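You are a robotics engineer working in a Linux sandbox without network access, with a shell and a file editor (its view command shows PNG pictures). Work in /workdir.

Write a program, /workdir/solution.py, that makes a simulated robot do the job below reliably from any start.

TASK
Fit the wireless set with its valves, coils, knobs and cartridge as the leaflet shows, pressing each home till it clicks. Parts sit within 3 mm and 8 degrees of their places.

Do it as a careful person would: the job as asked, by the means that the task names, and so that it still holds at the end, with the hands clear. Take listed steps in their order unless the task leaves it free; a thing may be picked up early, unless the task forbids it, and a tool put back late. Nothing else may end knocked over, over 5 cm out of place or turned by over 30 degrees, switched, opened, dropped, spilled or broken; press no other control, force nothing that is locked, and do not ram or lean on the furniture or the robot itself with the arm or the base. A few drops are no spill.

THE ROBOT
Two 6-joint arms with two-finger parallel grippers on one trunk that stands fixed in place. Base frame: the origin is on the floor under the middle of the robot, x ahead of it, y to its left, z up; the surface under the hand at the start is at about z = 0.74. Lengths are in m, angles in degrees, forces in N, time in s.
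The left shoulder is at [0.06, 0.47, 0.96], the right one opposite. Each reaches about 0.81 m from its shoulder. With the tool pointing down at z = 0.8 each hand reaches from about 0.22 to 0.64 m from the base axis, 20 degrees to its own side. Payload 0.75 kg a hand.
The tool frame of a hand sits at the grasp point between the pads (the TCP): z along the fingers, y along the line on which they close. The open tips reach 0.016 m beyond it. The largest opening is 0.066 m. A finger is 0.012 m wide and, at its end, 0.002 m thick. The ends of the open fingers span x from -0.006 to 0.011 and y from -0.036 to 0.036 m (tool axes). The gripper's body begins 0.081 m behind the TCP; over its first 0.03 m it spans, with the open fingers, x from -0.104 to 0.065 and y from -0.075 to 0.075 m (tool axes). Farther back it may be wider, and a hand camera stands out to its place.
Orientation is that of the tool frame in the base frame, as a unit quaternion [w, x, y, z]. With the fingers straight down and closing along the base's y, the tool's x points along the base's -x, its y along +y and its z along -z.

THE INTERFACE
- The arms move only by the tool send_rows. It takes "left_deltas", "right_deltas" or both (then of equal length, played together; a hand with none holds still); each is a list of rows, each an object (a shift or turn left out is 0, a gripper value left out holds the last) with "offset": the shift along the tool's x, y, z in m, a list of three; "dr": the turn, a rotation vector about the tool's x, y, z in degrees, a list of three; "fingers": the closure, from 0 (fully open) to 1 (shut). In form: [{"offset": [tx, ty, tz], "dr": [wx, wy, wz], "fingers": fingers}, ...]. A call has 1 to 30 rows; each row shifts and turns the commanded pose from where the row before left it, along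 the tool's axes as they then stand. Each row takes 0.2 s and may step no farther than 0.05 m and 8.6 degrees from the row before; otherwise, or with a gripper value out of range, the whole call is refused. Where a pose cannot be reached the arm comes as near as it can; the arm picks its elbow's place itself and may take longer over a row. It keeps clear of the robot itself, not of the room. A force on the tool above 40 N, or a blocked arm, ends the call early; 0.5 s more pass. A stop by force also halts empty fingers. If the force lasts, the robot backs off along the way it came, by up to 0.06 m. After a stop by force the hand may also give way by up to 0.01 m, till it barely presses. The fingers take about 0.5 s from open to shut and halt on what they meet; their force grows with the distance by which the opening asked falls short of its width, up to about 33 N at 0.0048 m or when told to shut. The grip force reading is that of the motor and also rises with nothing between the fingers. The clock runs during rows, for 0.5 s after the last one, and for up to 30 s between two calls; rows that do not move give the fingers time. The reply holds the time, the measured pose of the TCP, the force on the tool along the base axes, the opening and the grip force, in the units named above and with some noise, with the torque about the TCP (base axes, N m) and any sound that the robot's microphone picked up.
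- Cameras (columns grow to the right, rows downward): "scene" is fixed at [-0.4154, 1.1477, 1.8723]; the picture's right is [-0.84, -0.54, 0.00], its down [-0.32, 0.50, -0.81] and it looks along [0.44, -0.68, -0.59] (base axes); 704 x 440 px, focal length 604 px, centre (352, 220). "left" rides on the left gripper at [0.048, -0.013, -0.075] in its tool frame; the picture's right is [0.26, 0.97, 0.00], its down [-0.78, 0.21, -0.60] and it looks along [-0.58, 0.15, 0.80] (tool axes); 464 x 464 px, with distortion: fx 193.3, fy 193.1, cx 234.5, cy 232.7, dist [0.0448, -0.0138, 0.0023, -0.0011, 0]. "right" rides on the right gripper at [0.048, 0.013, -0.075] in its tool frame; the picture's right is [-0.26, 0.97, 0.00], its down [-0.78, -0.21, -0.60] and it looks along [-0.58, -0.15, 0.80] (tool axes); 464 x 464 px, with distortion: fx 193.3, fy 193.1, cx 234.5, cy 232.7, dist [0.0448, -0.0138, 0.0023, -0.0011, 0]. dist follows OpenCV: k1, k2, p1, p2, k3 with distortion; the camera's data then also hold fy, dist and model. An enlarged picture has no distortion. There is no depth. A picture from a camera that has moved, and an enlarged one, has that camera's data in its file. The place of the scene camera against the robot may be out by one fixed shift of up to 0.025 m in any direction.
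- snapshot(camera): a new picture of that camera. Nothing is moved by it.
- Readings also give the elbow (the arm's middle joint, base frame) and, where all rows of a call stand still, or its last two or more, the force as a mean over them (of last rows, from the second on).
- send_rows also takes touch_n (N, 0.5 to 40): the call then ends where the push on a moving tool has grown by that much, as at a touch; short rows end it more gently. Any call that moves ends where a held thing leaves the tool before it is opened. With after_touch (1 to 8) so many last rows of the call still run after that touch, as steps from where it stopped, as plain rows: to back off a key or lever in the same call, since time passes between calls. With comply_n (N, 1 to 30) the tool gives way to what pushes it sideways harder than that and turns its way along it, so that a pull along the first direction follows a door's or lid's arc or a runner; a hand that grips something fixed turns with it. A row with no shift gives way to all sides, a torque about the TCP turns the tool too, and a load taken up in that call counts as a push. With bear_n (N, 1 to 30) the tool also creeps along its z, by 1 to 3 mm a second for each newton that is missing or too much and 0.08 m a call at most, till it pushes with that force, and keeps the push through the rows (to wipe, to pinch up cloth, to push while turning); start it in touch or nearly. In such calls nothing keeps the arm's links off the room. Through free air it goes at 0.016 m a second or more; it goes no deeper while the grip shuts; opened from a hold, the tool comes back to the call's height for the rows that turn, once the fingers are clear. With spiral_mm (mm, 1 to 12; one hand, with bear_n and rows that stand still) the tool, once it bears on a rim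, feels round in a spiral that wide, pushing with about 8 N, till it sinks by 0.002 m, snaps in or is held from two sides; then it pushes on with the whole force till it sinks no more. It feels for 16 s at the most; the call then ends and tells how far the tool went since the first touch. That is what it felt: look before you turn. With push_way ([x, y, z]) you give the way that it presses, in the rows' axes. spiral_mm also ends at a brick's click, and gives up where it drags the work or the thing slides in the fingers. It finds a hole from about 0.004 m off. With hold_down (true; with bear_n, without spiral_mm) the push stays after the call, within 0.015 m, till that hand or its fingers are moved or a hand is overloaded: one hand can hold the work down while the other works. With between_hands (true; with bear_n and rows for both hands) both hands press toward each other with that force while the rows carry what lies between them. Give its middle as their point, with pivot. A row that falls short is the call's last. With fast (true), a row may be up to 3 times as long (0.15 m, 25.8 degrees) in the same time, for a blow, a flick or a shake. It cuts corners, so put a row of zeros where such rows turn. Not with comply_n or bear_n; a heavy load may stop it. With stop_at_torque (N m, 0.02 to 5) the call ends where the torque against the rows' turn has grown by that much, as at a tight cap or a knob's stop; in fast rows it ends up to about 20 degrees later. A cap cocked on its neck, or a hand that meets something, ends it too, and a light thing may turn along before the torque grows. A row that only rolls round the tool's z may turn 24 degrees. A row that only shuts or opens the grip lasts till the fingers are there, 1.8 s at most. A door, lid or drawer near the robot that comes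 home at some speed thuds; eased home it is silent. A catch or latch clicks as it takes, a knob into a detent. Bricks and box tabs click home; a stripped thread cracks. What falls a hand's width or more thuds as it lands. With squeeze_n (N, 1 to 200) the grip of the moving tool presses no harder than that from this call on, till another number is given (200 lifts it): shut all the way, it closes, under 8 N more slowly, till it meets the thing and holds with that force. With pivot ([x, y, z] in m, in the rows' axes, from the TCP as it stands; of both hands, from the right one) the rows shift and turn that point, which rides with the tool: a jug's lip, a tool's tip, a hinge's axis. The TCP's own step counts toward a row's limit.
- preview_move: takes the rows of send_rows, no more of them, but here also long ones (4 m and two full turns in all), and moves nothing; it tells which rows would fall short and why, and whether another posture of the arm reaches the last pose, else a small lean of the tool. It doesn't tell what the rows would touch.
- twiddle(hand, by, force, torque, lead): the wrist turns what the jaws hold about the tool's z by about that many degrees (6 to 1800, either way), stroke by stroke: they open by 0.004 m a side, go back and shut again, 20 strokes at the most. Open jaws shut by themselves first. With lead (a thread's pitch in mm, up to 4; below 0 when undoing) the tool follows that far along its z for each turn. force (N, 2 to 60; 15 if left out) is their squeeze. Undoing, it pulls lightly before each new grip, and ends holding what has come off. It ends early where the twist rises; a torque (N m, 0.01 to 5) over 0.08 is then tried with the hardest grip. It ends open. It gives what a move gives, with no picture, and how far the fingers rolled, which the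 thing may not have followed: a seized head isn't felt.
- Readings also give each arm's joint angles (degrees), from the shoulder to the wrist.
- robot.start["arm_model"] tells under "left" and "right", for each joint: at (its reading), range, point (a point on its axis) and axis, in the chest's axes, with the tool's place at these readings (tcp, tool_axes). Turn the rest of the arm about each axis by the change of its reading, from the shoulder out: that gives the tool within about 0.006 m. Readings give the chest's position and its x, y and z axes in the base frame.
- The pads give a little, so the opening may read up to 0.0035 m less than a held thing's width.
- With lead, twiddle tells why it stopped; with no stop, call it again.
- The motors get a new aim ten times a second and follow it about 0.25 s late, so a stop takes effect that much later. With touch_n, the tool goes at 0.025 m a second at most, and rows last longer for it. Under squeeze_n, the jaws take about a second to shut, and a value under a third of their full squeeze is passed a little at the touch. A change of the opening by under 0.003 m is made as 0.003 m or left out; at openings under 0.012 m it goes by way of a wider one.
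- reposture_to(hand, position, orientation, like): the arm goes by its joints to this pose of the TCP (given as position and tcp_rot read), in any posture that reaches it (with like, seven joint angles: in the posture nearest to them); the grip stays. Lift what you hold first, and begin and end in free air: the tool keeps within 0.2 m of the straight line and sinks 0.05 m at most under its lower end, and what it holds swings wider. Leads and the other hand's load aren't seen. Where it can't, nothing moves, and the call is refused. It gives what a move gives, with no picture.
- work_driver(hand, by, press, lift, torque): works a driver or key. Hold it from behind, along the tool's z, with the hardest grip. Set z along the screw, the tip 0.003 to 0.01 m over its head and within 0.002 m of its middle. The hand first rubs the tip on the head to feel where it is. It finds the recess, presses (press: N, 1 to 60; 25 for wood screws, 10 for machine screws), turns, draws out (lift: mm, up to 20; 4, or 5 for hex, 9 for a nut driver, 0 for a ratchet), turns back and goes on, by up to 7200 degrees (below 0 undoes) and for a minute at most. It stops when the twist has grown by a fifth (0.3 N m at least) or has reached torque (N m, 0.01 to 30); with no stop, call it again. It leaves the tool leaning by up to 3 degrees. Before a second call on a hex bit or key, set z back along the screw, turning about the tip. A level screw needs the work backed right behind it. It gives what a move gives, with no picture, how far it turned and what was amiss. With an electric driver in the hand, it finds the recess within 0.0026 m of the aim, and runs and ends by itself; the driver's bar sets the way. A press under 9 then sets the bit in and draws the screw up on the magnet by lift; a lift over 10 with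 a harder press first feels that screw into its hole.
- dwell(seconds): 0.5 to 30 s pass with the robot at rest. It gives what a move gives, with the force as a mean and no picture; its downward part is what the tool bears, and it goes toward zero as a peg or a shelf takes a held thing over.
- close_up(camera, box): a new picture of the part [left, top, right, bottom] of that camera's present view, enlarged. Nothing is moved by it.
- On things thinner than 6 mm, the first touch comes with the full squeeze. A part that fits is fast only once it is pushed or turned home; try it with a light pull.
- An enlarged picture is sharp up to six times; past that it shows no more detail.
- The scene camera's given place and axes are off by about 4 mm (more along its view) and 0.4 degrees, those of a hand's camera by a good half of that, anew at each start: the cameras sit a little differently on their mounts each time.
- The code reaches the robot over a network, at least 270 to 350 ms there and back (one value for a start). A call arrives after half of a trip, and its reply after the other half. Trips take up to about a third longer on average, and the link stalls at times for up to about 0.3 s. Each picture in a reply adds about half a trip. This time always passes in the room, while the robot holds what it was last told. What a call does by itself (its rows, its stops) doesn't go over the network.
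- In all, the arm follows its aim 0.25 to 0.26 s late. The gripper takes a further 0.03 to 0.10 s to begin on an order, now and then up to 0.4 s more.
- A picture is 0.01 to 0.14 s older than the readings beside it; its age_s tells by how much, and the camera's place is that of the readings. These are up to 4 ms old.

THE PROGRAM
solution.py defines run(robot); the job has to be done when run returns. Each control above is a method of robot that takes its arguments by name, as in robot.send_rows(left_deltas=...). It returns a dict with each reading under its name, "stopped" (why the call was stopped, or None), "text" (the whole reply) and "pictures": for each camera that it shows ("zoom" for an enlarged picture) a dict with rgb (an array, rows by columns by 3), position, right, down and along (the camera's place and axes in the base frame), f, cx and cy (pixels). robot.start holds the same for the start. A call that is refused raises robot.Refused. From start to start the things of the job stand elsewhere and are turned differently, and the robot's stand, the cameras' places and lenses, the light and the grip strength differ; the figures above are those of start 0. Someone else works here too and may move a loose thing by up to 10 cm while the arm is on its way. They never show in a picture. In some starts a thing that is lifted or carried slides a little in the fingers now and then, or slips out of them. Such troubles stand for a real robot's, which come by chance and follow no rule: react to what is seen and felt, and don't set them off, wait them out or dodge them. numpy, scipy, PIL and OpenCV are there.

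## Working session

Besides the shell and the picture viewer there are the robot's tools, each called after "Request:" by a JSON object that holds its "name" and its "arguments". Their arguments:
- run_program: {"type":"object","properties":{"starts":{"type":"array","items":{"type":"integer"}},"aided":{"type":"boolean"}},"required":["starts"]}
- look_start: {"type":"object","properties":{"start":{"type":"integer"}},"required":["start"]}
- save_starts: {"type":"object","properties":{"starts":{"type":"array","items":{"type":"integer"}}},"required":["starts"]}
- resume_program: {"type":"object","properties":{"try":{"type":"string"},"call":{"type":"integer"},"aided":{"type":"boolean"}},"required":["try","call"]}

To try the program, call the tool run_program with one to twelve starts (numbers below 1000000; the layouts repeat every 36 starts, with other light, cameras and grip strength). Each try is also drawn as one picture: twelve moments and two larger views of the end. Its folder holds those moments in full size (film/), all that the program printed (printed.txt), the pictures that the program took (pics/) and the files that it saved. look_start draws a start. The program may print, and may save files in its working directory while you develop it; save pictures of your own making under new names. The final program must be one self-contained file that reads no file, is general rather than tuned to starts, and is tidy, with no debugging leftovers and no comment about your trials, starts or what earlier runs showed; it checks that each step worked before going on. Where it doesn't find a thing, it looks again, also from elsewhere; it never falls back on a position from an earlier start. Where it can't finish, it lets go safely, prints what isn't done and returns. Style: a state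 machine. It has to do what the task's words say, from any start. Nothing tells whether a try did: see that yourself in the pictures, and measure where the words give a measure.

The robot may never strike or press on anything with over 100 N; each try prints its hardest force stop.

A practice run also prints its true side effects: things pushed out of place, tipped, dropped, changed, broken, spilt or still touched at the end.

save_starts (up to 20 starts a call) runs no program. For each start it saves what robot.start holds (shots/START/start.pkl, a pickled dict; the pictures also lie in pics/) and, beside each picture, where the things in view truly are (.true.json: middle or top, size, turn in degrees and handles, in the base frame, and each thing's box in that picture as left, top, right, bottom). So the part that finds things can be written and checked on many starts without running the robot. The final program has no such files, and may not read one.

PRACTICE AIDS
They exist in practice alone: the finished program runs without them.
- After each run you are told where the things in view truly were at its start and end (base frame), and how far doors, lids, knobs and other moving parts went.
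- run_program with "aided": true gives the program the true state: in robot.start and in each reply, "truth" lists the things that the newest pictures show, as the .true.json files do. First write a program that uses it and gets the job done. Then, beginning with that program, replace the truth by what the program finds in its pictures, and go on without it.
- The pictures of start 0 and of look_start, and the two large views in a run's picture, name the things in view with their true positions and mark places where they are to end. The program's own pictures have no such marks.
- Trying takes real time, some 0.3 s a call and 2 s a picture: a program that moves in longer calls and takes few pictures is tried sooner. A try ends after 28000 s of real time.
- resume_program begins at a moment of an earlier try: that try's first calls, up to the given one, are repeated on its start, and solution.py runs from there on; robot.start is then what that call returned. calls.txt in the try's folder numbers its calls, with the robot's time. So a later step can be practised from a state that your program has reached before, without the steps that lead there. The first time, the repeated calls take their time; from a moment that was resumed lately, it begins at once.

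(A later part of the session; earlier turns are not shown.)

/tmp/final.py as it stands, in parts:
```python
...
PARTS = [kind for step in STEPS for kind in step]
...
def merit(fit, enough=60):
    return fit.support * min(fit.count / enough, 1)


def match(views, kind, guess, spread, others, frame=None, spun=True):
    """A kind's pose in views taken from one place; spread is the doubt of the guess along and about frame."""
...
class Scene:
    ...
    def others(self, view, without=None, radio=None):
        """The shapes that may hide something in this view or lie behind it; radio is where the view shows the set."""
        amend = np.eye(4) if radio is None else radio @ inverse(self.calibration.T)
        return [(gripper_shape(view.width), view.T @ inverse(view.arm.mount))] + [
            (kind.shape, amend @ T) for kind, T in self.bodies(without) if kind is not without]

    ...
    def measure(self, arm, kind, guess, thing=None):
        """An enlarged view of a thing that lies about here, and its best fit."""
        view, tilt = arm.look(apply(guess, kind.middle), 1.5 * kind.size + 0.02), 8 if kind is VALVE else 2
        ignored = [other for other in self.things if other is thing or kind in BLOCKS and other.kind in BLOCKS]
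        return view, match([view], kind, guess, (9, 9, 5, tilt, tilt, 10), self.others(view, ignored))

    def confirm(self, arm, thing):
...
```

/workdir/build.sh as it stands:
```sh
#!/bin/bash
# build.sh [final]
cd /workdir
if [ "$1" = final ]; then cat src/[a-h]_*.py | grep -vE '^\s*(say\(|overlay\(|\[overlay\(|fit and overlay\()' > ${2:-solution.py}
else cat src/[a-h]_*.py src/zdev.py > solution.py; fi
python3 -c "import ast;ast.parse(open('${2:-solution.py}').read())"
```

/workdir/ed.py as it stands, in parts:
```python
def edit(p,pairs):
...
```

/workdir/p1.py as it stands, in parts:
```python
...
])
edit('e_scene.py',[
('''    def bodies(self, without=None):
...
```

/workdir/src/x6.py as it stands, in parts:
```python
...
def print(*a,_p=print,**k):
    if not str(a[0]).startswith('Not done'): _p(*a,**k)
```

```bash
cd /workdir && sed -n '534,650p' runs/055_start106/trace.txt | cut -c1-150; cat src/d_arm.py
```

```text
STATE press t=641
      press 7 [ 0.  -0.2 -0.3] [2.5 4.  6.7] [ 0.1 -0.1  0. ]
      press 10 [ 0.1 -0.4 -0.4] [2.  2.9 8.5] [ 0.2 -0.1  0. ]
      press 13 [-1.  -1.2 -0.7] [ 0.2 -0.7 10.8] [ 0.3  0.2 -0.5]
      press 16 [-0.9 -1.2 -0.7] [ 0.9  2.7 14.8] [ 0.1  0.2 -0.3]
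      press 19 [-0.9 -1.2 -1. ] [ 3.   5.  16.5] [ 0.1  0.2 -0.4]
      press 22 [-2.  -3.6 -5.4] [ 3.7  4.  18.2] [ 0.4  0.7 -0.6]
   set tracked 262 [-0.4 -0.2  0.1 -0.   0.  -0. ] 0.88 467
held 264 [-1.3  0.  -0.2 -1.3 -2.9  1.2] merit 0.67
   off 263 [-2.9  1.4  7.2  0.3 -3.7  1.2] sup 0.43 force [-1.1 -2.6  0.3]
   PRESSED height 6.3 tilt 3.7 slid 1.3 False
      press 7 [-0.1 -0.2  0. ] [-2.2 -4.8  5.4] [ 0.3  0.3 -0.2]
      press 10 [-0.  -0.4 -0.2] [-3.8 -6.8  9.4] [ 0.5  0.4 -0.4]
      press 13 [ 0.1 -0.3 -0.5] [-3.3 -4.5 12.4] [ 0.2  0.4 -0.2]
      press 16 [-0.1  0.  -0.5] [-1.2 -2.2 15.3] [ 0.3  0.3 -0.2]
      press 19 [-0.1  0.1 -0.6] [-1.4 -2.3 17.5] [ 0.4  0.3 -0.3]
      press 22 [-0.1 -0.  -0.9] [ 1.7  1.8 19.9] [ 0.3  0.3 -0.2]
      press 25 [-0.  -0.2 -1.4] [-0.1 -0.5 21.4] [ 0.3  0.3 -0.3]
   set tracked 265 [ 0.2 -0.  -0.  -0.  -0.1  0. ] 0.88 478
   off 266 [-2.4  1.3  6.1  0.  -2.8  1.2] sup 0.60 force [1.2 2.1 0.7]
   PRESSED height 5.3 tilt 2.8 slid 1.2 False
      press 7 [0.1 0.  0.4] [-1.2 -1.6  6.2] [ 0.2 -0.  -0.2]
      press 10 [ 0.2 -0.   0.3] [0.1 0.5 8.6] [ 0.1  0.  -0.2]
      press 13 [ 0.1 -0.   0.2] [-0.1  0.5 10.8] [ 0.2  0.1 -0.1]
      press 16 [ 0.1 -0.1 -0.1] [-0.1 -0.2 13.6] [ 0.2  0.3 -0. ]
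      press 19 [ 0.3 -0.1 -0.9] [-0.9 -1.7 16.2] [ 0.4  0.2 -0.3]
      press 22 [ 0.2 -0.3 -1.6] [ 0.1 -0.  19.3] [ 0.4  0.3 -0.4]
      press 25 [ 0.1 -0.3 -1.9] [ 0.3  0.8 21.9] [ 0.2  0.3 -0.2]
   set tracked 267 [-0.2  0.   0.   0.   0.   0. ] 0.88 469
   off 268 [-2.6  1.5  5.2 -0.2 -2.5  1.2] sup 0.62 force [-2.2 -2.9  0.9]
   PRESSED height 4.3 tilt 2.5 slid 1.4 False
      press 7 [ 0.1 -0.1 -0. ] [-1.6 -3.3  5.9] [ 0.   0.1 -0.1]
      press 10 [ 0.1 -0.1 -0.1] [1.1 0.8 8.1] [ 0.3  0.  -0.3]
      press 13 [ 0.1 -0.1 -0.2] [ 2.4  2.7 12.4] [ 0.4 -0.  -0.2]
      press 16 [ 0.1 -0.1 -0.2] [ 2.4  2.6 14.4] [ 0.5 -0.1 -0.3]
      press 19 [-0.  -0.2 -0.3] [ 2.6  2.9 16.4] [ 0.4 -0.1 -0.2]
      press 22 [-0.1 -0.2 -0.3] [ 1.1  1.4 19.1] [ 0.3 -0.  -0.1]
      press 25 [ 0.2 -0.1 -0.4] [-0.2 -0.3 21.7] [ 0.2 -0.  -0.1]
   set tracked 269 [ 0.2  0.2  0.   0.  -0.  -0. ] 0.88 471
   off 270 [-3.   1.7  5.4 -0.2 -2.3  1.4] sup 0.64 force [-1.4 -1.8 -1.2]
   PRESSED height 4.5 tilt 2.3 slid 1.7 False
      press 7 [ 0.2 -0.  -0.1] [ 0.4 -0.9  4.9] [ 0.4  0.  -0.1]
      press 10 [ 0.2 -0.1 -0.2] [3.1 3.5 7.7] [ 0.5  0.  -0.2]
      press 13 [ 0.2  0.1 -0.2] [ 3.   4.6 11.8] [ 0.5 -0.  -0.1]
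      press 16 [ 0.3 -0.1 -0.3] [ 2.2  1.9 14.6] [ 0.6 -0.  -0.3]
      press 19 [ 0.2 -0.2 -0.3] [ 2.4  2.8 16.3] [ 0.4  0.  -0.2]
      press 22 [ 0.1 -0.2 -0.3] [ 1.2  1.3 18.7] [ 0.3  0.  -0.2]
      press 25 [ 0.1 -0.3 -0.4] [ 0.1  0.3 21.1] [ 0.3  0.1 -0.1]
      press 28 [-0.2 -0.9 -0.7] [ 1.6  1.1 24.2] [ 0.6  0.2 -0.3]
   set tracked 271 [-0.  -0.4 -0.1 -0.1  0.  -0. ] 0.88 471
   off 272 [-2.4  1.6  4.7 -0.8 -3.   1.6] sup 0.61 force [ 0.7  0.6 -1.1]
   PRESSED height 3.8 tilt 3.1 slid 1.7 False
      press 7 [ 0.1 -0.1 -0.1] [-3.3 -5.8  5.3] [ 0.4  0.2 -0.1]
      press 10 [ 0.1 -0.1 -0.1] [-0.2 -1.6  8.4] [ 0.5  0.2 -0.2]
      press 13 [ 0.2 -0.1 -0.1] [0.1 0.  9.9] [ 0.4  0.2 -0.2]
      press 16 [-0.  -0.2 -0.2] [-0.1 -1.5 12.6] [ 0.4  0.3 -0.2]
      press 19 [ 0.1 -0.2 -0.3] [-0.8 -1.2 16.9] [ 0.5  0.3 -0.3]
      press 22 [ 0.1 -0.2 -0.3] [ 2.1  3.2 20.2] [ 0.3  0.3 -0.1]
      press 25 [ 0.  -0.2 -0.5] [ 2.6  2.9 22.1] [ 0.4  0.3 -0.2]
      press 28 [ 0.2 -0.3 -0.6] [ 3.3  3.8 25.4] [ 0.6  0.2 -0.4]
   set tracked 273 [-0.   0.1  0.   0.   0.  -0. ] 0.89 475
   off 274 [-2.2  1.5  4.4 -1.3 -2.9  1.6] sup 0.60 force [1.5 2.6 0.2]
   PRESSED height 3.5 tilt 3.1 slid 1.6 False
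STATE let_go t=751
   set tracked 275 [-0.6  0.5 -0.5 -0.2  0.1  0.3] 0.94 616
   CHECK valve 276 [-1.6 -2.4  6.2  1.6 -4.8 85.6] merit 0.50 clicked False
STATE plan t=755
STATE push_home t=755
   arrived [ 0.2  3.1 -2.5]
   set 277 [-0.1  1.2  0.7  0.4  0.   0. ] 0.82 459
   CHECK valve 278 [-1.7 -1.8  6.1  0.7 -4.6 85.7] merit 0.59 clicked False
      press 7 [-0.4  1.2 -4.3] [-1.2  0.4 10.2] [-0.1  0.2  0.1]
      press 10 [ 0.4  0.5 -4.6] [-2.2  1.2 15.1] [-0.1 -0.1  0.2]
      press 13 [ 0.6  0.4 -4.6] [-2.1  1.4 18. ] [-0.1 -0.1  0.2]
      press 16 [ 0.4  0.4 -4.8] [ 0.1 -1.5 21.6] [-0.  -0.1  0.2]
      press 19 [-0.3  0.4 -5. ] [-2.5  0.1 23.4] [ 0.  -0.   0.2]
      press 22 [-0.9  0.8 -5.4] [-1.9  0.2 25.8] [-0.   0.1  0.2]
      press 25 [-0.9  0.1 -5.8] [-0.4 -1.2 29.6] [0.1 0.1 0.2]
      press 28 [-0.4  0.2 -6.2] [ 5.5 -7.3 36.2] [ 0.1 -0.1  0.2]
      press 31 [-0.4  0.6 -6.3] [-3.6  3.1 33.6] [ 0.1 -0.1  0.2]
   PUSHED height -1.5 False
   set tracked 279 [ 0.2  0.1 -0.4  0.  -0.  -0. ] 0.87 489
   CHECK valve 280 [-1.5 -1.3  5.1  1.4 -4.6 85.6] merit 0.56 clicked False
STATE plan t=800
STATE push_home t=800
   arrived [-2.3 -1.9 -6.1]
   set 281 [ 0.   1.4  0.1  0.6 -0.  -0.1] 0.85 488
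   CHECK valve 282 [-1.3 -1.1  5.1  1.3 -4.9 85.6] merit 0.58 clicked False
      press 7 [-1.6  2.1 -7.7] [-3.2  2.5  0.9] [-0.4  0.7  0.1]
      press 10 [ 0.6  0.8 -8.8] [ 3.3 -4.3 11.5] [-0.   0.1  0.1]
      press 13 [ 0.7  0.9 -8.9] [ 2.4 -2.9 13.7] [0.1 0.2 0.2]
      press 16 [ 0.   1.8 -9.1] [-4.   3.2 13.8] [0.  0.4 0.2]
      press 19 [ 0.3  2.  -9.1] [-2.5  2.1 18. ] [0.1 0.2 0.2]
      press 22 [ 0.4  2.1 -9.2] [-3.  2. 20.] [0.1 0.2 0.1]
      press 25 [ 0.6  2.3 -9.2] [-2.3  1.6 24.8] [0.2 0.2 0.1]
      press 28 [ 0.8  2.4 -9.2] [-0.6  0.  27.4] [0.2 0.2 0. ]
      press 31 [ 0.9  2.3 -9.3] [ 4.5 -4.9 31.7] [0.2 0.2 0. ]
   PUSHED height -0.9 False
   set tracked 283 [ 0.1  0.4 -0.2 -0.1  0.1  0.1] 0.88 523
   CHECK valve 284 [-1.3 -0.8  4.8  1.9 -3.4 85.5] merit 0.60 clicked False
STATE plan t=836
STATE push_home t=836
   arrived [-1.5 -2.   1.4]
   set 285 [ 0.8  0.4  2.   0.4 -0.1  0. ] 0.81 470
   CHECK valve 286 [-1.2 -0.6  4.2  1.7 -3.6 85.6] merit 0.58 clicked False
      press 7 [-0.7  3.4 -6.1] [-1.1  0.3  1.9] [-0.4  0.8  0.1]
      press 10 [ 0.6  2.8 -9.4] [-1.6  0.9  8.2] [-0.4  0.5  0.1]
      press 13 [ 0.6  2.8 -9.5] [ 4.3 -4.6 15. ] [0.  0.2 0.2]
      press 16 [ 0.5  3.  -9.6] [-4.3  4.2 14.8] [-0.   0.3  0.1]
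      press 19 [ 0.7  3.2 -9.7] [ 2.4 -3.1 20.6] [0.1 0.3 0. ]
      press 22 [ 0.4  4.2 -9.5] [-5.6  5.6 19.4] [-0.2  0.4  0.1]
      press 25 [  1.2   4.3 -10. ] [ 1.2 -1.5 25.9] [-0.   0.4 -0.1]
  reply ['heard: snap']
      press 28 [  1.    4.9 -10. ] [-4.7  4.8 24.9] [-0.1  0.5 -0.1]
   PUSHED height -2.8 True
   set tracked 287 [-0.   1.  -1.5  0.1  0.1 -0.1] 0.84 462
   CHECK valve 288 [-1.2 -0.5  4.2  2.1 -1.9 85.6] merit 0.64 clicked True


# ---------------------------------------------------------------- one arm

class Trouble(Exception):
    """A step did not work; the state machine looks again and retries."""


OPEN = 66 * MM
ROW_TIME = 0.2
FAST, SLOW, CREEP = 0.16, 0.06, 0.015
SAG = np.array([0, -0.6, -0.7, 0, -0.3, 0]) * DEG
FRICTION = np.array([0.22, 0.58, 0.37, 0.11, 0.08, 0.2]) * DEG
STIFFNESS = np.array([55, 265, 227, 70, 90, 10.4])
HARD_LOW = np.array([-170, -100, 15, -174, 6, -174]) * DEG
HARD_HIGH = np.array([170, 69.5, 175, 174, 125, 174]) * DEG


class Arm:
    """Moves by joint angles. q are true angles: the readings plus the errors that calibration has found."""

    def __init__(self, robot, side):
        sign = 1 if side == "right" else -1
        self.robot, self.side = robot, side
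        self.shoulder = np.array([0.06, -0.47 * sign, 0.96])
        self.signs = np.array([sign, 1, 1, sign, 1, sign])
        self.nominal_mount = pose(rot(2, (90 + 14.85 * sign) * DEG) @ rot(0, -36.65 * DEG),
                                  np.array([47.7, 12.7 * sign, -75]) * MM)
        self.errors = np.zeros(12)
        self.clicked, self.pops, self.mishaps, self.drags = False, [], [], []
        self.note(robot.start)
        self.aim = self.read + SAG
        self.trail, self.halted = self.aim[None], False

    def note(self, reply):
        """Take the readings over; the position refines the rounded joint angles."""
        q = np.delete(reply[self.side + "_joint angles"], 2) * DEG * self.signs
        J = self.jacobian(q)[:3]
        miss = reply[self.side + "_position"] - forward(self.shoulder, q)[:3, 3]
        self.read = q + J.T @ np.linalg.solve(J @ J.T + 0.01 * np.eye(3), miss)
        self.width = reply[self.side + "_width"]

    def jacobian(self, q, point=None):
        T, elbow, wrist, axes = links(self.shoulder, q)
        pivots = np.array([self.shoulder, self.shoulder, elbow, wrist, wrist, wrist])
        return np.c_[np.cross(axes, (T[:3, 3] if point is None else point) - pivots), axes].T

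    @property
    def q(self):
        return self.read + self.errors[:6]

    @property
    def tool(self):
        return forward(self.shoulder, self.q)

    @property
    def mount(self):
        return self.nominal_mount @ from_step(self.errors[6:])

    def camera(self, read, errors):
        return forward(self.shoulder, read + errors[:6]) @ self.nominal_mount @ from_step(errors[6:])

    def call(self, control, **arguments):
        try:
            reply = control(**arguments)
        except self.robot.Refused as refusal:
            raise Trouble(f"a call was refused: {refusal}") from None
        for line in reply["text"].splitlines():
            for sound in re.findall("snap|click|pop", line) if line.startswith("heard") else ():
                self.clicked, here = sound != "pop", self.tool[:2, 3]
                self.pops = [pop for pop in self.pops if norm(pop - here) > 30 * MM] + [here] * (sound == "pop")
        return reply

    def send(self, rows, **options):
        reply = self.call(self.robot.send_rows, **{self.side + "_deltas": rows}, **options)
        self.note(reply)
        reason = reply["stopped"] or "out of reach" in reply["text"] and "out of reach"
        if reason:
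            self.aim, self.halted = self.read.copy(), "left the tool" not in reason
            raise Trouble(f"the {self.side} arm was stopped: {reason}")

    def rows_between(self, first, second):
        """The steps of the tool between joint aims, and how many rows each of them needs."""
        steps = to_step(inverse(forward(self.shoulder, first)) @ forward(self.shoulder, second))
        return steps, 1 + np.maximum(norm(steps[..., :3]) / 0.045, norm(steps[..., 3:]) / (7.5 * DEG)).astype(int)

    def play(self, aims):
        """One row for each set of joint aims, or more where one would be too long."""
        aims = np.vstack([self.aim, np.clip(aims, HARD_LOW, HARD_HIGH)])
        counts = self.rows_between(aims[:-1], aims[1:])[1]
        aims = np.concatenate([np.linspace(a, b, count + 1)[1:] for a, b, count in zip(aims, aims[1:], counts)])
        for batch in batches(aims, 30):
            steps = self.rows_between(np.vstack([self.aim, batch[:-1]]), batch)[0]
            self.trail = np.vstack([self.trail[-200:], batch])
            self.send([{"offset": step[:3].tolist(), "dr": (step[3:] / DEG).tolist()} for step in steps])
            self.aim = batch[-1]

    def retreat(self):
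        """After a stop, go back the way that the arm came, in one bold step."""
        steps, counts = self.rows_between(self.read, self.trail)
        back = np.argmin(norm(steps * np.repeat([1, 0.3], 3)))
        while back > 0 and counts[back - 1] == 1:
            back -= 1
        self.halted, aim, self.trail = False, self.trail[back], self.trail[:back + 1]
        self.play([aim, aim])

    def glide(self, path, speed=FAST):
        """Follow a path of joint angles from here, leading each joint by its sag and friction."""
        corners = np.vstack([self.q, path])
        fine = np.concatenate([np.linspace(a, b, 20, endpoint=False) for a, b in zip(corners, corners[1:])]
                              + [corners[-1:]])
        poses = forward(self.shoulder, fine)
        steps = to_step(inverse(poses[:-1]) @ poses[1:])
        turn = np.maximum(norm(steps[:, 3:]), np.abs(np.diff(fine, axis=0)).max(1))
        rows = np.r_[0, np.cumsum(np.maximum(norm(steps[:, :3]), turn * 0.28) / (speed * ROW_TIME) + 1e-9)]
        count = int(np.ceil(rows[-1]))
        marks = np.r_[0, 0.4, np.arange(1, count), count - 0.4, count] * rows[-1] / count
        points = np.stack([np.interp(marks, rows, angles) for angles in fine.T], 1)
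        way = np.diff(points, axis=0)
        way = np.clip(way / np.maximum(0.1 * np.abs(way).max(1, keepdims=True), 1e-9), -1, 1)
        aims = points[1:] - self.errors[:6] + SAG + FRICTION * way
        self.play(np.vstack([aims, aims[-1]]))
        self.learn(way[-1] * (np.abs(way[-1]) == 1) * (np.abs(corners[-1] - corners[-2]) > 2 * FRICTION))

    def learn(self, way):
        """Correct the record of the aim: a joint that has just turned this way trails it by its sag and friction."""
        trail = self.aim - self.read - SAG
        error = trail - np.where(way != 0, way * FRICTION, np.clip(trail, -FRICTION, FRICTION))
        self.aim = self.aim - error / max(1, norm(self.jacobian(self.aim)[:3] @ error) / (12 * MM))

    def steer(self, point, goal, free=True):
        """Shift a point of the hand (tool frame) to the goal.

        The commanded turn stays as it is, since the motors follow pure shifts best; friction is allowed for.
        """
        start, here = self.read.copy(), apply(self.tool, point)
        J, spread = self.jacobian(self.q, here)[:3], np.linalg.inv(self.jacobian(self.aim))[:, :3]
        by = np.zeros(3)
        for _ in range(150):
            pull = self.aim + spread @ by - SAG - start
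            turn = pull - np.clip(pull, -FRICTION, FRICTION)
            by += 0.5 * (goal - here - J @ turn)
        rows = int(np.ceil(norm(goal - here) / (SLOW * ROW_TIME)))
        shifts = np.linspace(0, by, rows + 1)[1:]
        aims = solve(self.shoulder, moved(forward(self.shoulder, self.aim), shifts))
        if not np.isfinite(aims).all() or norm(by) > norm(goal - here) + 0.03:
            raise Trouble(f"the {self.side} arm cannot reach there")
        self.play(np.vstack([aims, aims[-1]]))
        if free:
            self.learn(np.sign(turn) * ((self.read - start) * np.sign(turn) > 0.06 * DEG))
        return apply(self.tool, point) - goal

    def slant(self):
        """A sideways part for a descent, such that all big joints keep turning and their friction is known."""
        sides = 0.35 * rot(2, np.arange(0, 360, 10) * DEG)[:, 0]
        rates = (UP + sides) @ np.linalg.inv(self.jacobian(self.q))[:3, :3].T
        return sides[np.argmax(np.min(np.abs(rates) * (1, 1, 0.7), 1))]

    def turns_for(self, point, step):
        """The joint turns that shift a point of the hand and turn the hand by this small step (base axes)."""
        weights = np.repeat([1, 0.2], 3)
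        J = self.jacobian(self.q, apply(self.tool, point)) * weights[:, None]
        return np.linalg.solve(J.T @ J + 0.01 ** 2 * np.eye(6), J.T @ (step * weights))

    def give(self, q, point, force):
        """How far the joints' aims have to lead for a point of the hand to push down with this force."""
        return self.jacobian(q, apply(forward(self.shoulder, q), point))[:3].T @ (-force * UP) / STIFFNESS

    def press(self, point, force, keep=None):
        """Push straight down at a point of the hand, which keeps the turn and plumb line that it has in the pose keep.

        Each joint's aim leads by its share of the force; only the shoulder is driven past its friction.
        """
        keep, give = self.tool if keep is None else keep, self.give(self.q, point, force)
        aside = (apply(keep, point) - apply(self.tool, point)) * (1, 1, 0)
        astray = np.r_[aside, to_step(keep @ inverse(self.tool))[3:]]
        aim = (self.read + self.turns_for(point, astray) + SAG + give
               + np.clip(give, -FRICTION, FRICTION) * (np.arange(6) == 1))
        self.play(np.vstack([np.linspace(self.aim, aim, 4)[1:], aim, aim]))

    def draw(self, point, path, force):
        """Follow these tool poses while a point of the hand presses down."""
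        self.glide([q + self.give(q, point, force) for q in self.joints_for(path)], 2 * CREEP)

    def bear_down(self, point, most, way, aside=0):
        """Press ever harder, leaning that far aside, till something clicks or the point has sunk that far."""
        start, keep = apply(self.tool, point), moved(self.tool, aside)
        for force in range(7, most + 1, 3):
            if self.clicked or apply(self.tool, point)[2] < start[2] - way:
                break
            self.press(point, force, keep)
            say('      press', force, (apply(self.tool, point) - start) / MM, self.force, mm(inverse(keep) @ self.tool)[3:])
        self.press(point, 1, keep)
        return keep

    def settle(self, point, force, keep):
        """Lead the hand back to the pose keep, then press round in a shrinking circle, so that a part stands flat."""
        floor = self.tool[2, 3] - 3 * MM
        for _ in range(3):
            if self.tool[2, 3] > floor:
                self.press(point, force, moved(keep, keep[:3, 3] - self.tool[:3, 3]))
        if self.tool[2, 3] > floor:
            J = self.jacobian(self.q, apply(self.tool, point))[:2]
            circle = rot(2, np.arange(24) * 45 * DEG)[:, :2, 0] * np.linspace(12 * MM, 0, 24)[:, None]
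            self.play(self.aim + circle @ np.linalg.solve(J / STIFFNESS @ J.T, J / STIFFNESS))
        self.press(point, 1)

    def ease_off(self, height):
        """Stop pressing and go straight up."""
        self.press(np.zeros(3), 0)
        self.steer(np.zeros(3), self.tool[:3, 3] + height * UP)

    def rise(self, height):
        """Go up, or as much up as the joints allow."""
        self.glide([self.q + self.turns_for(np.zeros(3), np.r_[height * UP, 0, 0, 0])], SLOW)

    def joints_for(self, T):
        q = solve(self.shoulder, T)
        if not np.all(np.abs(np.clip(q - self.errors[:6], HARD_LOW, HARD_HIGH) - q + self.errors[:6]) < 1.5 * DEG):
            raise Trouble(f"the {self.side} arm cannot reach there")
        return q

    def straight(self, T, speed=SLOW):
        self.glide(self.joints_for(between(self.tool, T, np.linspace(0, 1, 7)[1:])), speed)

    def grip(self, width, **options):
        self.send([{"fingers": float(np.clip(1 - width / OPEN, 0, 1))}], **options)

    def look(self, at=None, size=0.0):
        """The camera's whole view, or an enlarged one of that size round a point."""
        camera, frame = self.camera(self.read, self.errors), np.array([0, 0, 464, 464])
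        if at is not None:
            spot = apply(inverse(camera), at)
            half = np.clip(193 * size / 2 / max(spot[2], 0.03), 39, 232)
            middle = np.clip(232 + 193 * spot[:2] / max(spot[2], 0.03), half, 464 - half)
            frame = np.r_[middle - half, middle + half].round()
        view = View(self.call(self.robot.close_up, camera=self.side, box=[int(n) for n in frame])["pictures"]["zoom"])
        view.T, view.arm, view.read, view.width = camera, self, self.read.copy(), self.width
        return view


class Calibration:
    """The arms' joint and camera errors and the set's place, from all sightings of the set."""

    ARM_DOUBT = np.r_[np.array([1.5, 1.5, 1.5, 3, 2, 3]) * DEG, [2 * MM] * 3, [0.25 * DEG] * 3]
    MODEL_DOUBT = np.r_[[0.8 * MM] * 3, [0.2 * DEG] * 3]

    def __init__(self, arms):
        self.arms, self.sightings, self.places = arms, [], []

    @staticmethod
    def standing(place):
        return pose(rot(2, place[..., 2]), place * (1, 1, 0) + TABLE_Z * UP)

    @property
    def T(self):
        return self.standing(self.places[-1])

    def count(self, arm):
        """How often this arm has seen the set."""
        return sum(self.arms[sighting[0]] is arm for sighting in self.sightings)

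    def add(self, view, fit, set_moved):
        if set_moved or not self.places:
            self.places.append(np.r_[fit.T[:2, 3], heading(fit.T[:3, 0])])
        camera = inverse(fit.T) @ view.T
        R, p = camera[:3, :3], camera[:3, 3]
        carry = np.block([[R, np.cross(p, R.T).T], [np.zeros((3, 3)), R]]) * self.MODEL_DOUBT
        whiten = np.linalg.inv(np.linalg.cholesky(np.linalg.inv(fit.stiffness) + carry @ carry.T))
        self.sightings.append((self.arms.index(view.arm), len(self.places) - 1, view.read, inverse(camera), whiten))
        which, place, read, seen, whiten = (np.array(column) for column in zip(*self.sightings))

        def residuals(x):
            errors = x[:24].reshape(2, 12)
            cameras = np.stack([arm.camera(read, e) for arm, e in zip(self.arms, errors)])[which, np.arange(len(read))]
            miss = to_step(inverse(self.standing(x[24:].reshape(-1, 3)[place])) @ cameras @ seen)
            miss = (whiten @ miss[..., None])[..., 0]
            miss /= (1 + (norm(miss)[:, None] / 5) ** 2) ** 0.3
            return np.r_[miss.ravel(), (errors / self.ARM_DOUBT).ravel()]

        x = least_squares(residuals, np.concatenate([arm.errors for arm in self.arms] + self.places),
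                          x_scale=0.01, max_nfev=30).x
        self.arms[0].errors, self.arms[1].errors, self.places = x[:12], x[12:24], list(x[24:].reshape(-1, 3))
```

```bash
cd /workdir && python3 - <<'E'
from ed import edit
edit('e_scene.py',[('''        """An enlarged view of a thing that lies about here, and its best fit."""
''','''        """An enlarged view of a thing that lies about here, and its best fit; a part may be propped up at one end."""
'''),('''        return view, match([view], kind, guess, (9, 9, 5, tilt, tilt, 10), self.others(view, ignored))
''','''        others = self.others(view, ignored)
        fit = match([view], kind, guess, (9, 9, 5, tilt, tilt, 10), others)
        if kind in PARTS and 0.15 < merit(fit) < 0.5:
            propped = match([view], kind, fit.T, (9, 9, 10, 20, 20, 10), others)
            fit = propped if merit(propped) > 0.6 else fit
        return view, fit
''')])
E
./build.sh && cp solution.py v/solution_056.py && ./build.sh final /tmp/final.py && python3 lint.py /tmp/final.py; awk 'length>120' /tmp/final.py; cat sm.py; df -h /workdir | tail -1
```

```text
#!/usr/bin/env python3
import sys,glob,re
for d in sorted(glob.glob('/workdir/runs/%s_*'%sys.argv[1]),key=lambda s:int(s.split('start')[1])):
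    o=[];n=0;last=''
    for l in open(d+'/trace.txt'):
        w=l.split()
        if not w: continue
        if w[0]=='MOVE': t=('>' if 'transfer' in l else '~' if 'drag' in l else '')+w[1][0].upper()+re.search('left|right',l).group()[0]; o.append(' '+t)
        elif w[0]=='ENTRY': o.append('e')
        elif w[0]=='PRESSED': o.append('*' if 'True' in l else 'p')
        elif w[0]=='STATE' and w[1] in('push_home','search','relocate','inspect','lay_down','drag'): o.append({'push_home':'P','search':'S','relocate':'L','inspect':' I','lay_down':'_','drag':'~'}[w[1]])
        elif w[0]=='CHECK':
            v=re.findall(r'-?\d+\.\d*',l.split('[')[1].split(']')[0]);m=float(l.split('merit')[1].split()[0])
            if m<.5 or abs(float(v[2]))>3 or 'False' in l: o.append('(z%s m%.2f%s)'%(v[2],m,'' if 'True' in l else ' no'))
        elif w[0]=='TROUBLE': o.append(' !'+re.sub('the | commanded.*|stopped in row','',l[8:].strip())[:70]+'!')
        elif w[0]=='reply' and('thud' in l or 'pop' in l): o.append('[%s]'%('thud' if 'thud' in l else 'pop'))
        elif w[0]=='cpu': o.append(' cpu%.0f'%float(w[1]))
    s=re.sub(r'(.)\1{3,}',lambda m:'%s×%d'%(m.group(1),len(m.group(0))),''.join(o));s=re.sub(r'(( ![^!]*!)\2{2,})',lambda m:'%s×%d'%(m.group(2),len(m.group(1))//len(m.group(2))),s)
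    print(d.split('/')[-1],s,'|',open(d+'/printed.txt').read().strip().replace('\n',' / ')[-600:])
/dev/vda        252G   22G   60G  28% /
```

Request:
{"name": "run_program", "arguments": {"starts": [81,85,86,87,88,89,90,91]}}

```text
start 81: the program ran to its end; ended at 1686 s after 1158 calls; force stops 0; side effects: none; picture: runs/056_start81/film.png
truly, at the start (base frame, m): wireless set middle [0.44, -0.146, 0.782], turned -90.0 degrees; radio valve middle [0.635, -0.613, 0.758], turned -69.0 degrees; radio valve middle [0.604, -0.151, 0.758], turned -42.0 degrees; radio valve middle [0.386, -0.593, 0.758], turned 95.0 degrees; red coil middle [0.369, 0.278, 0.749], turned 77.0 degrees; green coil middle [0.29, 0.122, 0.749], turned -120.0 degrees; tuning knob middle [0.249, -0.107, 0.751], turned 55.0 degrees; tuning knob middle [0.604, 0.001, 0.751], turned 169.0 degrees; yellow cartridge middle [0.616, -0.249, 0.746], turned 142.0 degrees; cartridge rest middle [0.38, -0.446, 0.746], turned -90.0 degrees; valve block middle [0.562, -0.491, 0.752], turned -85.0 degrees; coil block middle [0.495, 0.164, 0.752], turned -90.0 degrees; leaflet middle [0.766, -0.144, 0.873], turned -91.0 degrees
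truly, at the end (base frame, m): wireless set middle [0.44, -0.146, 0.782], turned -90.0 degrees; radio valve middle [0.489, -0.276, 0.857], turned 180.0 degrees; radio valve middle [0.49, -0.126, 0.857], turned 180.0 degrees; radio valve middle [0.49, -0.201, 0.857], turned -90.0 degrees; red coil middle [0.485, 0.006, 0.847], turned 89.0 degrees; green coil middle [0.485, -0.043, 0.847], turned 90.0 degrees; tuning knob middle [0.395, -0.251, 0.821], turned -31.0 degrees; tuning knob middle [0.395, -0.041, 0.821], turned 70.0 degrees; yellow cartridge middle [0.395, -0.147, 0.816], turned -90.0 degrees; cartridge rest middle [0.38, -0.446, 0.746], turned -90.0 degrees

start 85: the program ran to its end; ended at 1236 s after 815 calls; force stops 0; side effects: none; picture: runs/056_start85/film.png
truly, at the start (base frame, m): wireless set middle [0.404, -0.077, 0.782], turned -91.0 degrees; radio valve middle [0.238, -0.116, 0.758], turned 88.0 degrees; radio valve middle [0.256, -0.388, 0.758], turned -126.0 degrees; radio valve middle [0.279, -0.443, 0.757], turned -87.0 degrees; red coil middle [0.325, 0.293, 0.749], turned 22.0 degrees; green coil middle [0.371, 0.335, 0.749], turned -25.0 degrees; tuning knob middle [0.262, 0.192, 0.751], turned -141.0 degrees; tuning knob middle [0.554, 0.29, 0.751], turned 29.0 degrees; yellow cartridge middle [0.582, -0.371, 0.746], turned -118.0 degrees; coil block middle [0.43, 0.209, 0.752], turned -94.0 degrees; valve block middle [0.44, -0.431, 0.752], turned -90.0 degrees; cartridge rest middle [0.331, -0.396, 0.746], turned -90.0 degrees; leaflet middle [0.682, -0.056, 0.873], turned -93.0 degrees
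truly, at the end (base frame, m): wireless set middle [0.404, -0.077, 0.782], turned -91.0 degrees; radio valve middle [0.453, -0.133, 0.857], turned -91.0 degrees; radio valve middle [0.453, -0.208, 0.857], turned 89.0 degrees; radio valve middle [0.454, -0.058, 0.857], turned 89.0 degrees; red coil middle [0.45, 0.074, 0.847], turned -91.0 degrees; green coil middle [0.45, 0.025, 0.847], turned 90.0 degrees; tuning knob middle [0.358, -0.182, 0.821], turned -40.0 degrees; tuning knob middle [0.36, 0.028, 0.821], turned -60.0 degrees; yellow cartridge middle [0.359, -0.076, 0.816], turned -91.0 degrees; cartridge rest middle [0.331, -0.396, 0.746], turned -90.0 degrees; coil block middle [0.43, 0.209, 0.752], turned -94.0 degrees; valve block middle [0.44, -0.431, 0.752], turned -90.0 degrees

start 86: the program ran to its end; ended at 1284 s after 881 calls; force stops 0; side effects: none; picture: runs/056_start86/film.png
truly, at the start (base frame, m): wireless set middle [0.484, -0.04, 0.782], turned -89.0 degrees; radio valve middle [0.327, -0.053, 0.758], turned 92.0 degrees; radio valve middle [0.437, -0.447, 0.758], turned 8.0 degrees; radio valve middle [0.327, -0.25, 0.758], turned 68.0 degrees; red coil middle [0.239, 0.084, 0.749], turned 83.0 degrees; green coil middle [0.412, 0.394, 0.749], turned 57.0 degrees; tuning knob middle [0.23, 0.201, 0.751], turned -155.0 degrees; tuning knob middle [0.312, 0.363, 0.751], turned 102.0 degrees; yellow cartridge middle [0.369, -0.549, 0.746], turned 176.0 degrees; coil block middle [0.445, 0.264, 0.752], turned -90.0 degrees; cartridge rest middle [0.33, -0.346, 0.746], turned -90.0 degrees; leaflet middle [0.709, -0.046, 0.873], turned -90.0 degrees; valve block middle [0.502, -0.409, 0.752], turned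 -103.0 degrees
truly, at the end (base frame, m): wireless set middle [0.484, -0.04, 0.782], turned -89.0 degrees; radio valve middle [0.535, -0.094, 0.857], turned -179.0 degrees; radio valve middle [0.537, -0.169, 0.857], turned 91.0 degrees; radio valve middle [0.534, -0.019, 0.857], turned -179.0 degrees; red coil middle [0.526, 0.113, 0.847], turned 91.0 degrees; green coil middle [0.527, 0.064, 0.847], turned 91.0 degrees; tuning knob middle [0.441, -0.146, 0.821], turned -50.0 degrees; tuning knob middle [0.437, 0.064, 0.821], turned 1.0 degrees; yellow cartridge middle [0.439, -0.041, 0.816], turned 91.0 degrees; cartridge rest middle [0.33, -0.346, 0.746], turned -90.0 degrees; coil block middle [0.445, 0.264, 0.752], turned -90.0 degrees

start 87: the program ran to its end; ended at 1505 s after 964 calls; force stops 0; side effects: none; picture: runs/056_start87/film.png
truly, at the start (base frame, m): wireless set middle [0.472, -0.003, 0.782], turned -179.0 degrees; radio valve middle [0.695, -0.456, 0.758], turned -12.0 degrees; radio valve middle [0.562, -0.229, 0.758], turned 148.0 degrees; radio valve middle [0.539, -0.344, 0.758], turned 119.0 degrees; red coil middle [0.44, 0.185, 0.749], turned -56.0 degrees; green coil middle [0.618, 0.295, 0.749], turned -64.0 degrees; tuning knob middle [0.637, 0.187, 0.751], turned -112.0 degrees; tuning knob middle [0.312, 0.179, 0.751], turned -126.0 degrees; yellow cartridge middle [0.354, -0.275, 0.746], turned -142.0 degrees; coil block middle [0.545, 0.264, 0.752], turned -90.0 degrees; cartridge rest middle [0.43, -0.346, 0.746], turned -90.0 degrees
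truly, at the end (base frame, m): wireless set middle [0.472, -0.003, 0.782], turned -179.0 degrees; radio valve middle [0.493, -0.052, 0.857], turned 91.0 degrees; radio valve middle [0.343, -0.055, 0.857], turned -179.0 degrees; radio valve middle [0.418, -0.054, 0.857], turned -179.0 degrees; red coil middle [0.625, -0.045, 0.847], turned -178.0 degrees; green coil middle [0.576, -0.046, 0.847], turned 180.0 degrees; tuning knob middle [0.576, 0.044, 0.821], turned -146.0 degrees; tuning knob middle [0.366, 0.04, 0.821], turned 61.0 degrees; cartridge rest middle [0.43, -0.346, 0.746], turned -90.0 degrees

start 88: the program ran to its end; ended at 1117 s after 757 calls; force stops 0; side effects: none; picture: runs/056_start88/film.png
truly, at the start (base frame, m): wireless set middle [0.42, -0.016, 0.782], turned 4.0 degrees; radio valve middle [0.287, -0.33, 0.758], turned -120.0 degrees; radio valve middle [0.407, -0.445, 0.758], turned 3.0 degrees; radio valve middle [0.582, -0.484, 0.758], turned -1.0 degrees; red coil middle [0.476, 0.296, 0.749], turned -118.0 degrees; green coil middle [0.65, 0.325, 0.749], turned -56.0 degrees; tuning knob middle [0.33, 0.196, 0.751], turned -18.0 degrees; tuning knob middle [0.249, 0.31, 0.751], turned 6.0 degrees; yellow cartridge middle [0.546, -0.388, 0.746], turned 65.0 degrees; cartridge rest middle [0.38, -0.346, 0.746], turned -90.0 degrees; valve block middle [0.47, -0.379, 0.752], turned -90.0 degrees; leaflet middle [0.746, -0.089, 0.873], turned -86.0 degrees
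truly, at the end (base frame, m): wireless set middle [0.42, -0.016, 0.782], turned 4.0 degrees; radio valve middle [0.472, 0.038, 0.857], turned -176.0 degrees; radio valve middle [0.397, 0.032, 0.857], turned -86.0 degrees; radio valve middle [0.547, 0.043, 0.857], turned -176.0 degrees; red coil middle [0.265, 0.018, 0.847], turned -177.0 degrees; green coil middle [0.314, 0.022, 0.847], turned -176.0 degrees; tuning knob middle [0.528, -0.054, 0.821], turned -97.0 degrees; tuning knob middle [0.319, -0.068, 0.821], turned 79.0 degrees; yellow cartridge middle [0.423, -0.061, 0.816], turned -176.0 degrees; cartridge rest middle [0.38, -0.346, 0.746], turned -90.0 degrees; valve block middle [0.47, -0.379, 0.752], turned -90.0 degrees

start 89: the program ran to its end; ended at 1215 s after 806 calls; force stops 0; side effects: none; picture: runs/056_start89/film.png
truly, at the start (base frame, m): wireless set middle [0.469, -0.156, 0.782], turned -93.0 degrees; radio valve middle [0.428, -0.679, 0.758], turned -84.0 degrees; radio valve middle [0.305, -0.31, 0.758], turned 14.0 degrees; radio valve middle [0.527, -0.644, 0.758], turned -99.0 degrees; red coil middle [0.319, -0.145, 0.749], turned -36.0 degrees; green coil middle [0.404, 0.227, 0.749], turned 80.0 degrees; tuning knob middle [0.244, 0.093, 0.751], turned 90.0 degrees; tuning knob middle [0.39, 0.151, 0.751], turned -26.0 degrees; cartridge rest middle [0.38, -0.446, 0.746], turned -90.0 degrees; valve block middle [0.481, -0.524, 0.752], turned -88.0 degrees; coil block middle [0.495, 0.164, 0.752], turned -90.0 degrees
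truly, at the end (base frame, m): wireless set middle [0.469, -0.156, 0.782], turned -93.0 degrees; radio valve middle [0.52, -0.138, 0.857], turned 177.0 degrees; radio valve middle [0.513, -0.288, 0.857], turned 177.0 degrees; radio valve middle [0.516, -0.213, 0.857], turned 177.0 degrees; red coil middle [0.521, -0.006, 0.847], turned -92.0 degrees; green coil middle [0.518, -0.055, 0.847], turned -92.0 degrees; tuning knob middle [0.419, -0.259, 0.821], turned 5.0 degrees; tuning knob middle [0.429, -0.049, 0.821], turned 118.0 degrees; yellow cartridge middle [0.424, -0.153, 0.816], turned -93.0 degrees; cartridge rest middle [0.38, -0.446, 0.746], turned -90.0 degrees

start 90: the program ran to its end; ended at 1311 s after 906 calls; force stops 0; side effects: none; picture: runs/056_start90/film.png
truly, at the start (base frame, m): wireless set middle [0.373, -0.07, 0.782], turned -90.0 degrees; radio valve middle [0.492, -0.564, 0.758], turned 177.0 degrees; radio valve middle [0.261, -0.409, 0.758], turned 110.0 degrees; radio valve middle [0.384, -0.577, 0.758], turned -146.0 degrees; red coil middle [0.539, -0.136, 0.749], turned 102.0 degrees; green coil middle [0.529, 0.223, 0.749], turned 27.0 degrees; tuning knob middle [0.328, 0.253, 0.751], turned -176.0 degrees; tuning knob middle [0.407, 0.371, 0.751], turned -2.0 degrees; yellow cartridge middle [0.616, -0.365, 0.746], turned -147.0 degrees; cartridge rest middle [0.331, -0.396, 0.746], turned -91.0 degrees; valve block middle [0.427, -0.458, 0.752], turned -82.0 degrees; coil block middle [0.445, 0.214, 0.752], turned -90.0 degrees
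truly, at the end (base frame, m): wireless set middle [0.373, -0.07, 0.782], turned -90.0 degrees; radio valve middle [0.423, -0.2, 0.857], turned -180.0 degrees; radio valve middle [0.423, -0.125, 0.857], turned -180.0 degrees; red coil middle [0.418, 0.082, 0.847], turned -90.0 degrees; green coil middle [0.418, 0.033, 0.847], turned 90.0 degrees; tuning knob middle [0.328, -0.175, 0.821], turned 90.0 degrees; tuning knob middle [0.328, 0.035, 0.821], turned -90.0 degrees; yellow cartridge middle [0.328, -0.071, 0.816], turned 90.0 degrees; cartridge rest middle [0.331, -0.396, 0.746], turned -91.0 degrees; valve block middle [0.425, -0.458, 0.752], turned -83.0 degrees; coil block middle [0.445, 0.214, 0.752], turned -90.0 degrees

start 91: the program ran to its end; ended at 1337 s after 926 calls; force stops 0; side effects: none; picture: runs/056_start91/film.png
truly, at the start (base frame, m): wireless set middle [0.44, -0.046, 0.782], turned -90.0 degrees; radio valve middle [0.602, -0.254, 0.758], turned -35.0 degrees; radio valve middle [0.4, -0.453, 0.757], turned 152.0 degrees; radio valve middle [0.591, -0.452, 0.758], turned -56.0 degrees; red coil middle [0.347, 0.32, 0.749], turned -138.0 degrees; green coil middle [0.604, 0.368, 0.749], turned -33.0 degrees; tuning knob middle [0.263, 0.171, 0.751], turned 147.0 degrees; tuning knob middle [0.489, 0.452, 0.751], turned 177.0 degrees; yellow cartridge middle [0.453, -0.546, 0.746], turned -25.0 degrees; cartridge rest middle [0.38, -0.346, 0.746], turned -90.0 degrees; valve block middle [0.49, -0.381, 0.752], turned -90.0 degrees; coil block middle [0.586, 0.274, 0.752], turned -61.0 degrees
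truly, at the end (base frame, m): wireless set middle [0.44, -0.046, 0.782], turned -90.0 degrees; radio valve middle [0.49, -0.176, 0.857], turned 180.0 degrees; radio valve middle [0.49, -0.101, 0.857], turned 90.0 degrees; radio valve middle [0.49, -0.026, 0.857], turned 180.0 degrees; red coil middle [0.485, 0.106, 0.847], turned 91.0 degrees; green coil middle [0.485, 0.057, 0.847], turned 89.0 degrees; tuning knob middle [0.395, 0.059, 0.821], turned 105.0 degrees; tuning knob middle [0.395, -0.151, 0.821], turned 78.0 degrees; yellow cartridge middle [0.395, -0.046, 0.816], turned -90.0 degrees; cartridge rest middle [0.38, -0.346, 0.746], turned -90.0 degrees; valve block middle [0.49, -0.381, 0.752], turned -90.0 degrees
```

```bash
cd /workdir; ./sm.py 056 | cut -c1-330; for s in 87 90; do sed -n '/STATE inspect/,$p' runs/056_start$s/trace.txt | grep CHECK; done; python3 - <<'E'
import cv2,numpy as np
ims=[]
for s in (87,90):
    im=cv2.imread(f'/workdir/runs/056_start{s}/film.png');print(im.shape)
    ims.append(im[int(im.shape[0]*0.55):])
cv2.imwrite('/workdir/v/m.png',np.vstack(ims))
E
```

```text
056_start81  Crep* ~Kl~S ~Kl~S ~Kr~S >Kr_ Krep* Krep×5*(z-3.2 m0.69) Glep* Rlep* >Vr_ !no place to put valve!_ Vrepp* Vreepeeepepepepp*S×12 Vrepp* I(z3.4 m0.49)(z3.4 m0.54) cpu253 | 
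056_start85  Creppep×4(z2.8 m0.81 no)P(z4.9 m0.62 no)(z3.4 m0.77) Klepp* Klepp* >Gl_ Glep* Rlep* Vrepp*(z2.2 m0.49) >Vr_ >Vr_ Vrep* Vreep* I(z3.1 m0.60) cpu150 | 
056_start86  Crep×6(z1.5 m0.87 no)P(z3.7 m0.67 no) Kl_ Kleeep×6* Klepp* Glep* Rleep* Vrepp* >Vr_ Vreepp* Vreep* I cpu181 | 
056_start87  Creeep* Klepp* Kl Klepp* >Rl_ Rl !left arm was stopped:  10 (left hand): held thing left tool; commanded!S >Rl_ Rle* >Gl_ Gleep* >Vr_ >Vr_ Vreppp* Vreepp* Vreeepp* I(z0.4 m0.38) cpu186 | 
056_start88  Crepp(z2.6 m0.83 no)P(z4.9 m0.87 no) Kl Klep* Klep* >Gl_ Glep* >Rl_ Rlep* Vr Vrepp* Vrepp* Vreep* I cpu123 | 
056_start89  Cre* Kl Klep* Krep×4* >Rr_ Rreeepp* >Gl_ Greep* Vreepp*(z3.5 m0.53) Vrepp*(z2.1 m0.32) Vreepp* I(z3.7 m0.52) cpu121 | 
056_start90  Cre* Klepp* Klepp* Glep* >Rr_ Rre×4ppp* >Vr_ >Vr_ >Vr_ Vreeppp* Vreep* Vreepeep* I(z2.9 m0.49)(z3.7 m0.57) cpu163 | 
056_start91  Creppp* Kl Klepp* Klepp* >Gl_ Gleep* Rleeepp* Vrepp* Vrepeepepepepepp* Vreepep* I(z3.5 m0.45) cpu117 | 
   CHECK cartridge 434 [ 0.3  0.2 -0.5 -0.4 -0.2 -0. ] merit 0.93 clicked True
   CHECK knob 436 [-0.2  0.  -0.3 -0.1 -0.2  2.5] merit 0.90 clicked True
   CHECK knob 438 [ 0.  -0.2  0.4 -0.2 -0.3 -0. ] merit 0.94 clicked True
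   CHECK red coil 440 [-0.1 -0.   0.3 -0.1 -0.5  1.3] merit 0.84 clicked True
   CHECK green coil 442 [ 0.4  0.1  0.9 -0.6 -0.2 -0.8] merit 0.89 clicked True
   CHECK valve 444 [ 0.1  0.1 -0.2  0.2  0.4  0.1] merit 0.52 clicked True
   CHECK valve 446 [ 0.1  0.  -0.3  0.2  0.5  0.1] merit 0.54 clicked True
   CHECK valve 448 [ 0.1 -0.3  0.4 -0.5 -0.   0.2] merit 0.38 clicked True
   CHECK cartridge 414 [ 0.1 -0.1  1.1  0.   0.4  0.3] merit 0.68 clicked True
   CHECK knob 416 [-0.1 -0.   0.2 -0.2  0.2 -0.2] merit 0.89 clicked True
   CHECK knob 418 [ 0.  -0.1  0.2 -0.2 -0.3  0.1] merit 0.82 clicked True
   CHECK red coil 420 [-0.5  0.  -1.  -0.3  0.6 -0.2] merit 0.56 clicked True
   CHECK green coil 422 [-0.6  0.   0.9 -0.6  0.3 -0.2] merit 0.91 clicked True
   CHECK valve 424 [ 0.1 -0.3  1.  -0.4 -0.5 -0.1] merit 0.57 clicked True
   CHECK valve 426 [-0.3 -0.5  2.9 -0.2 -0.  -0. ] merit 0.49 clicked True
   CHECK valve 428 [ 0.  -0.   3.7  0.5  0.1 -0. ] merit 0.57 clicked True
(1000, 1280, 3)
(1000, 1280, 3)
```

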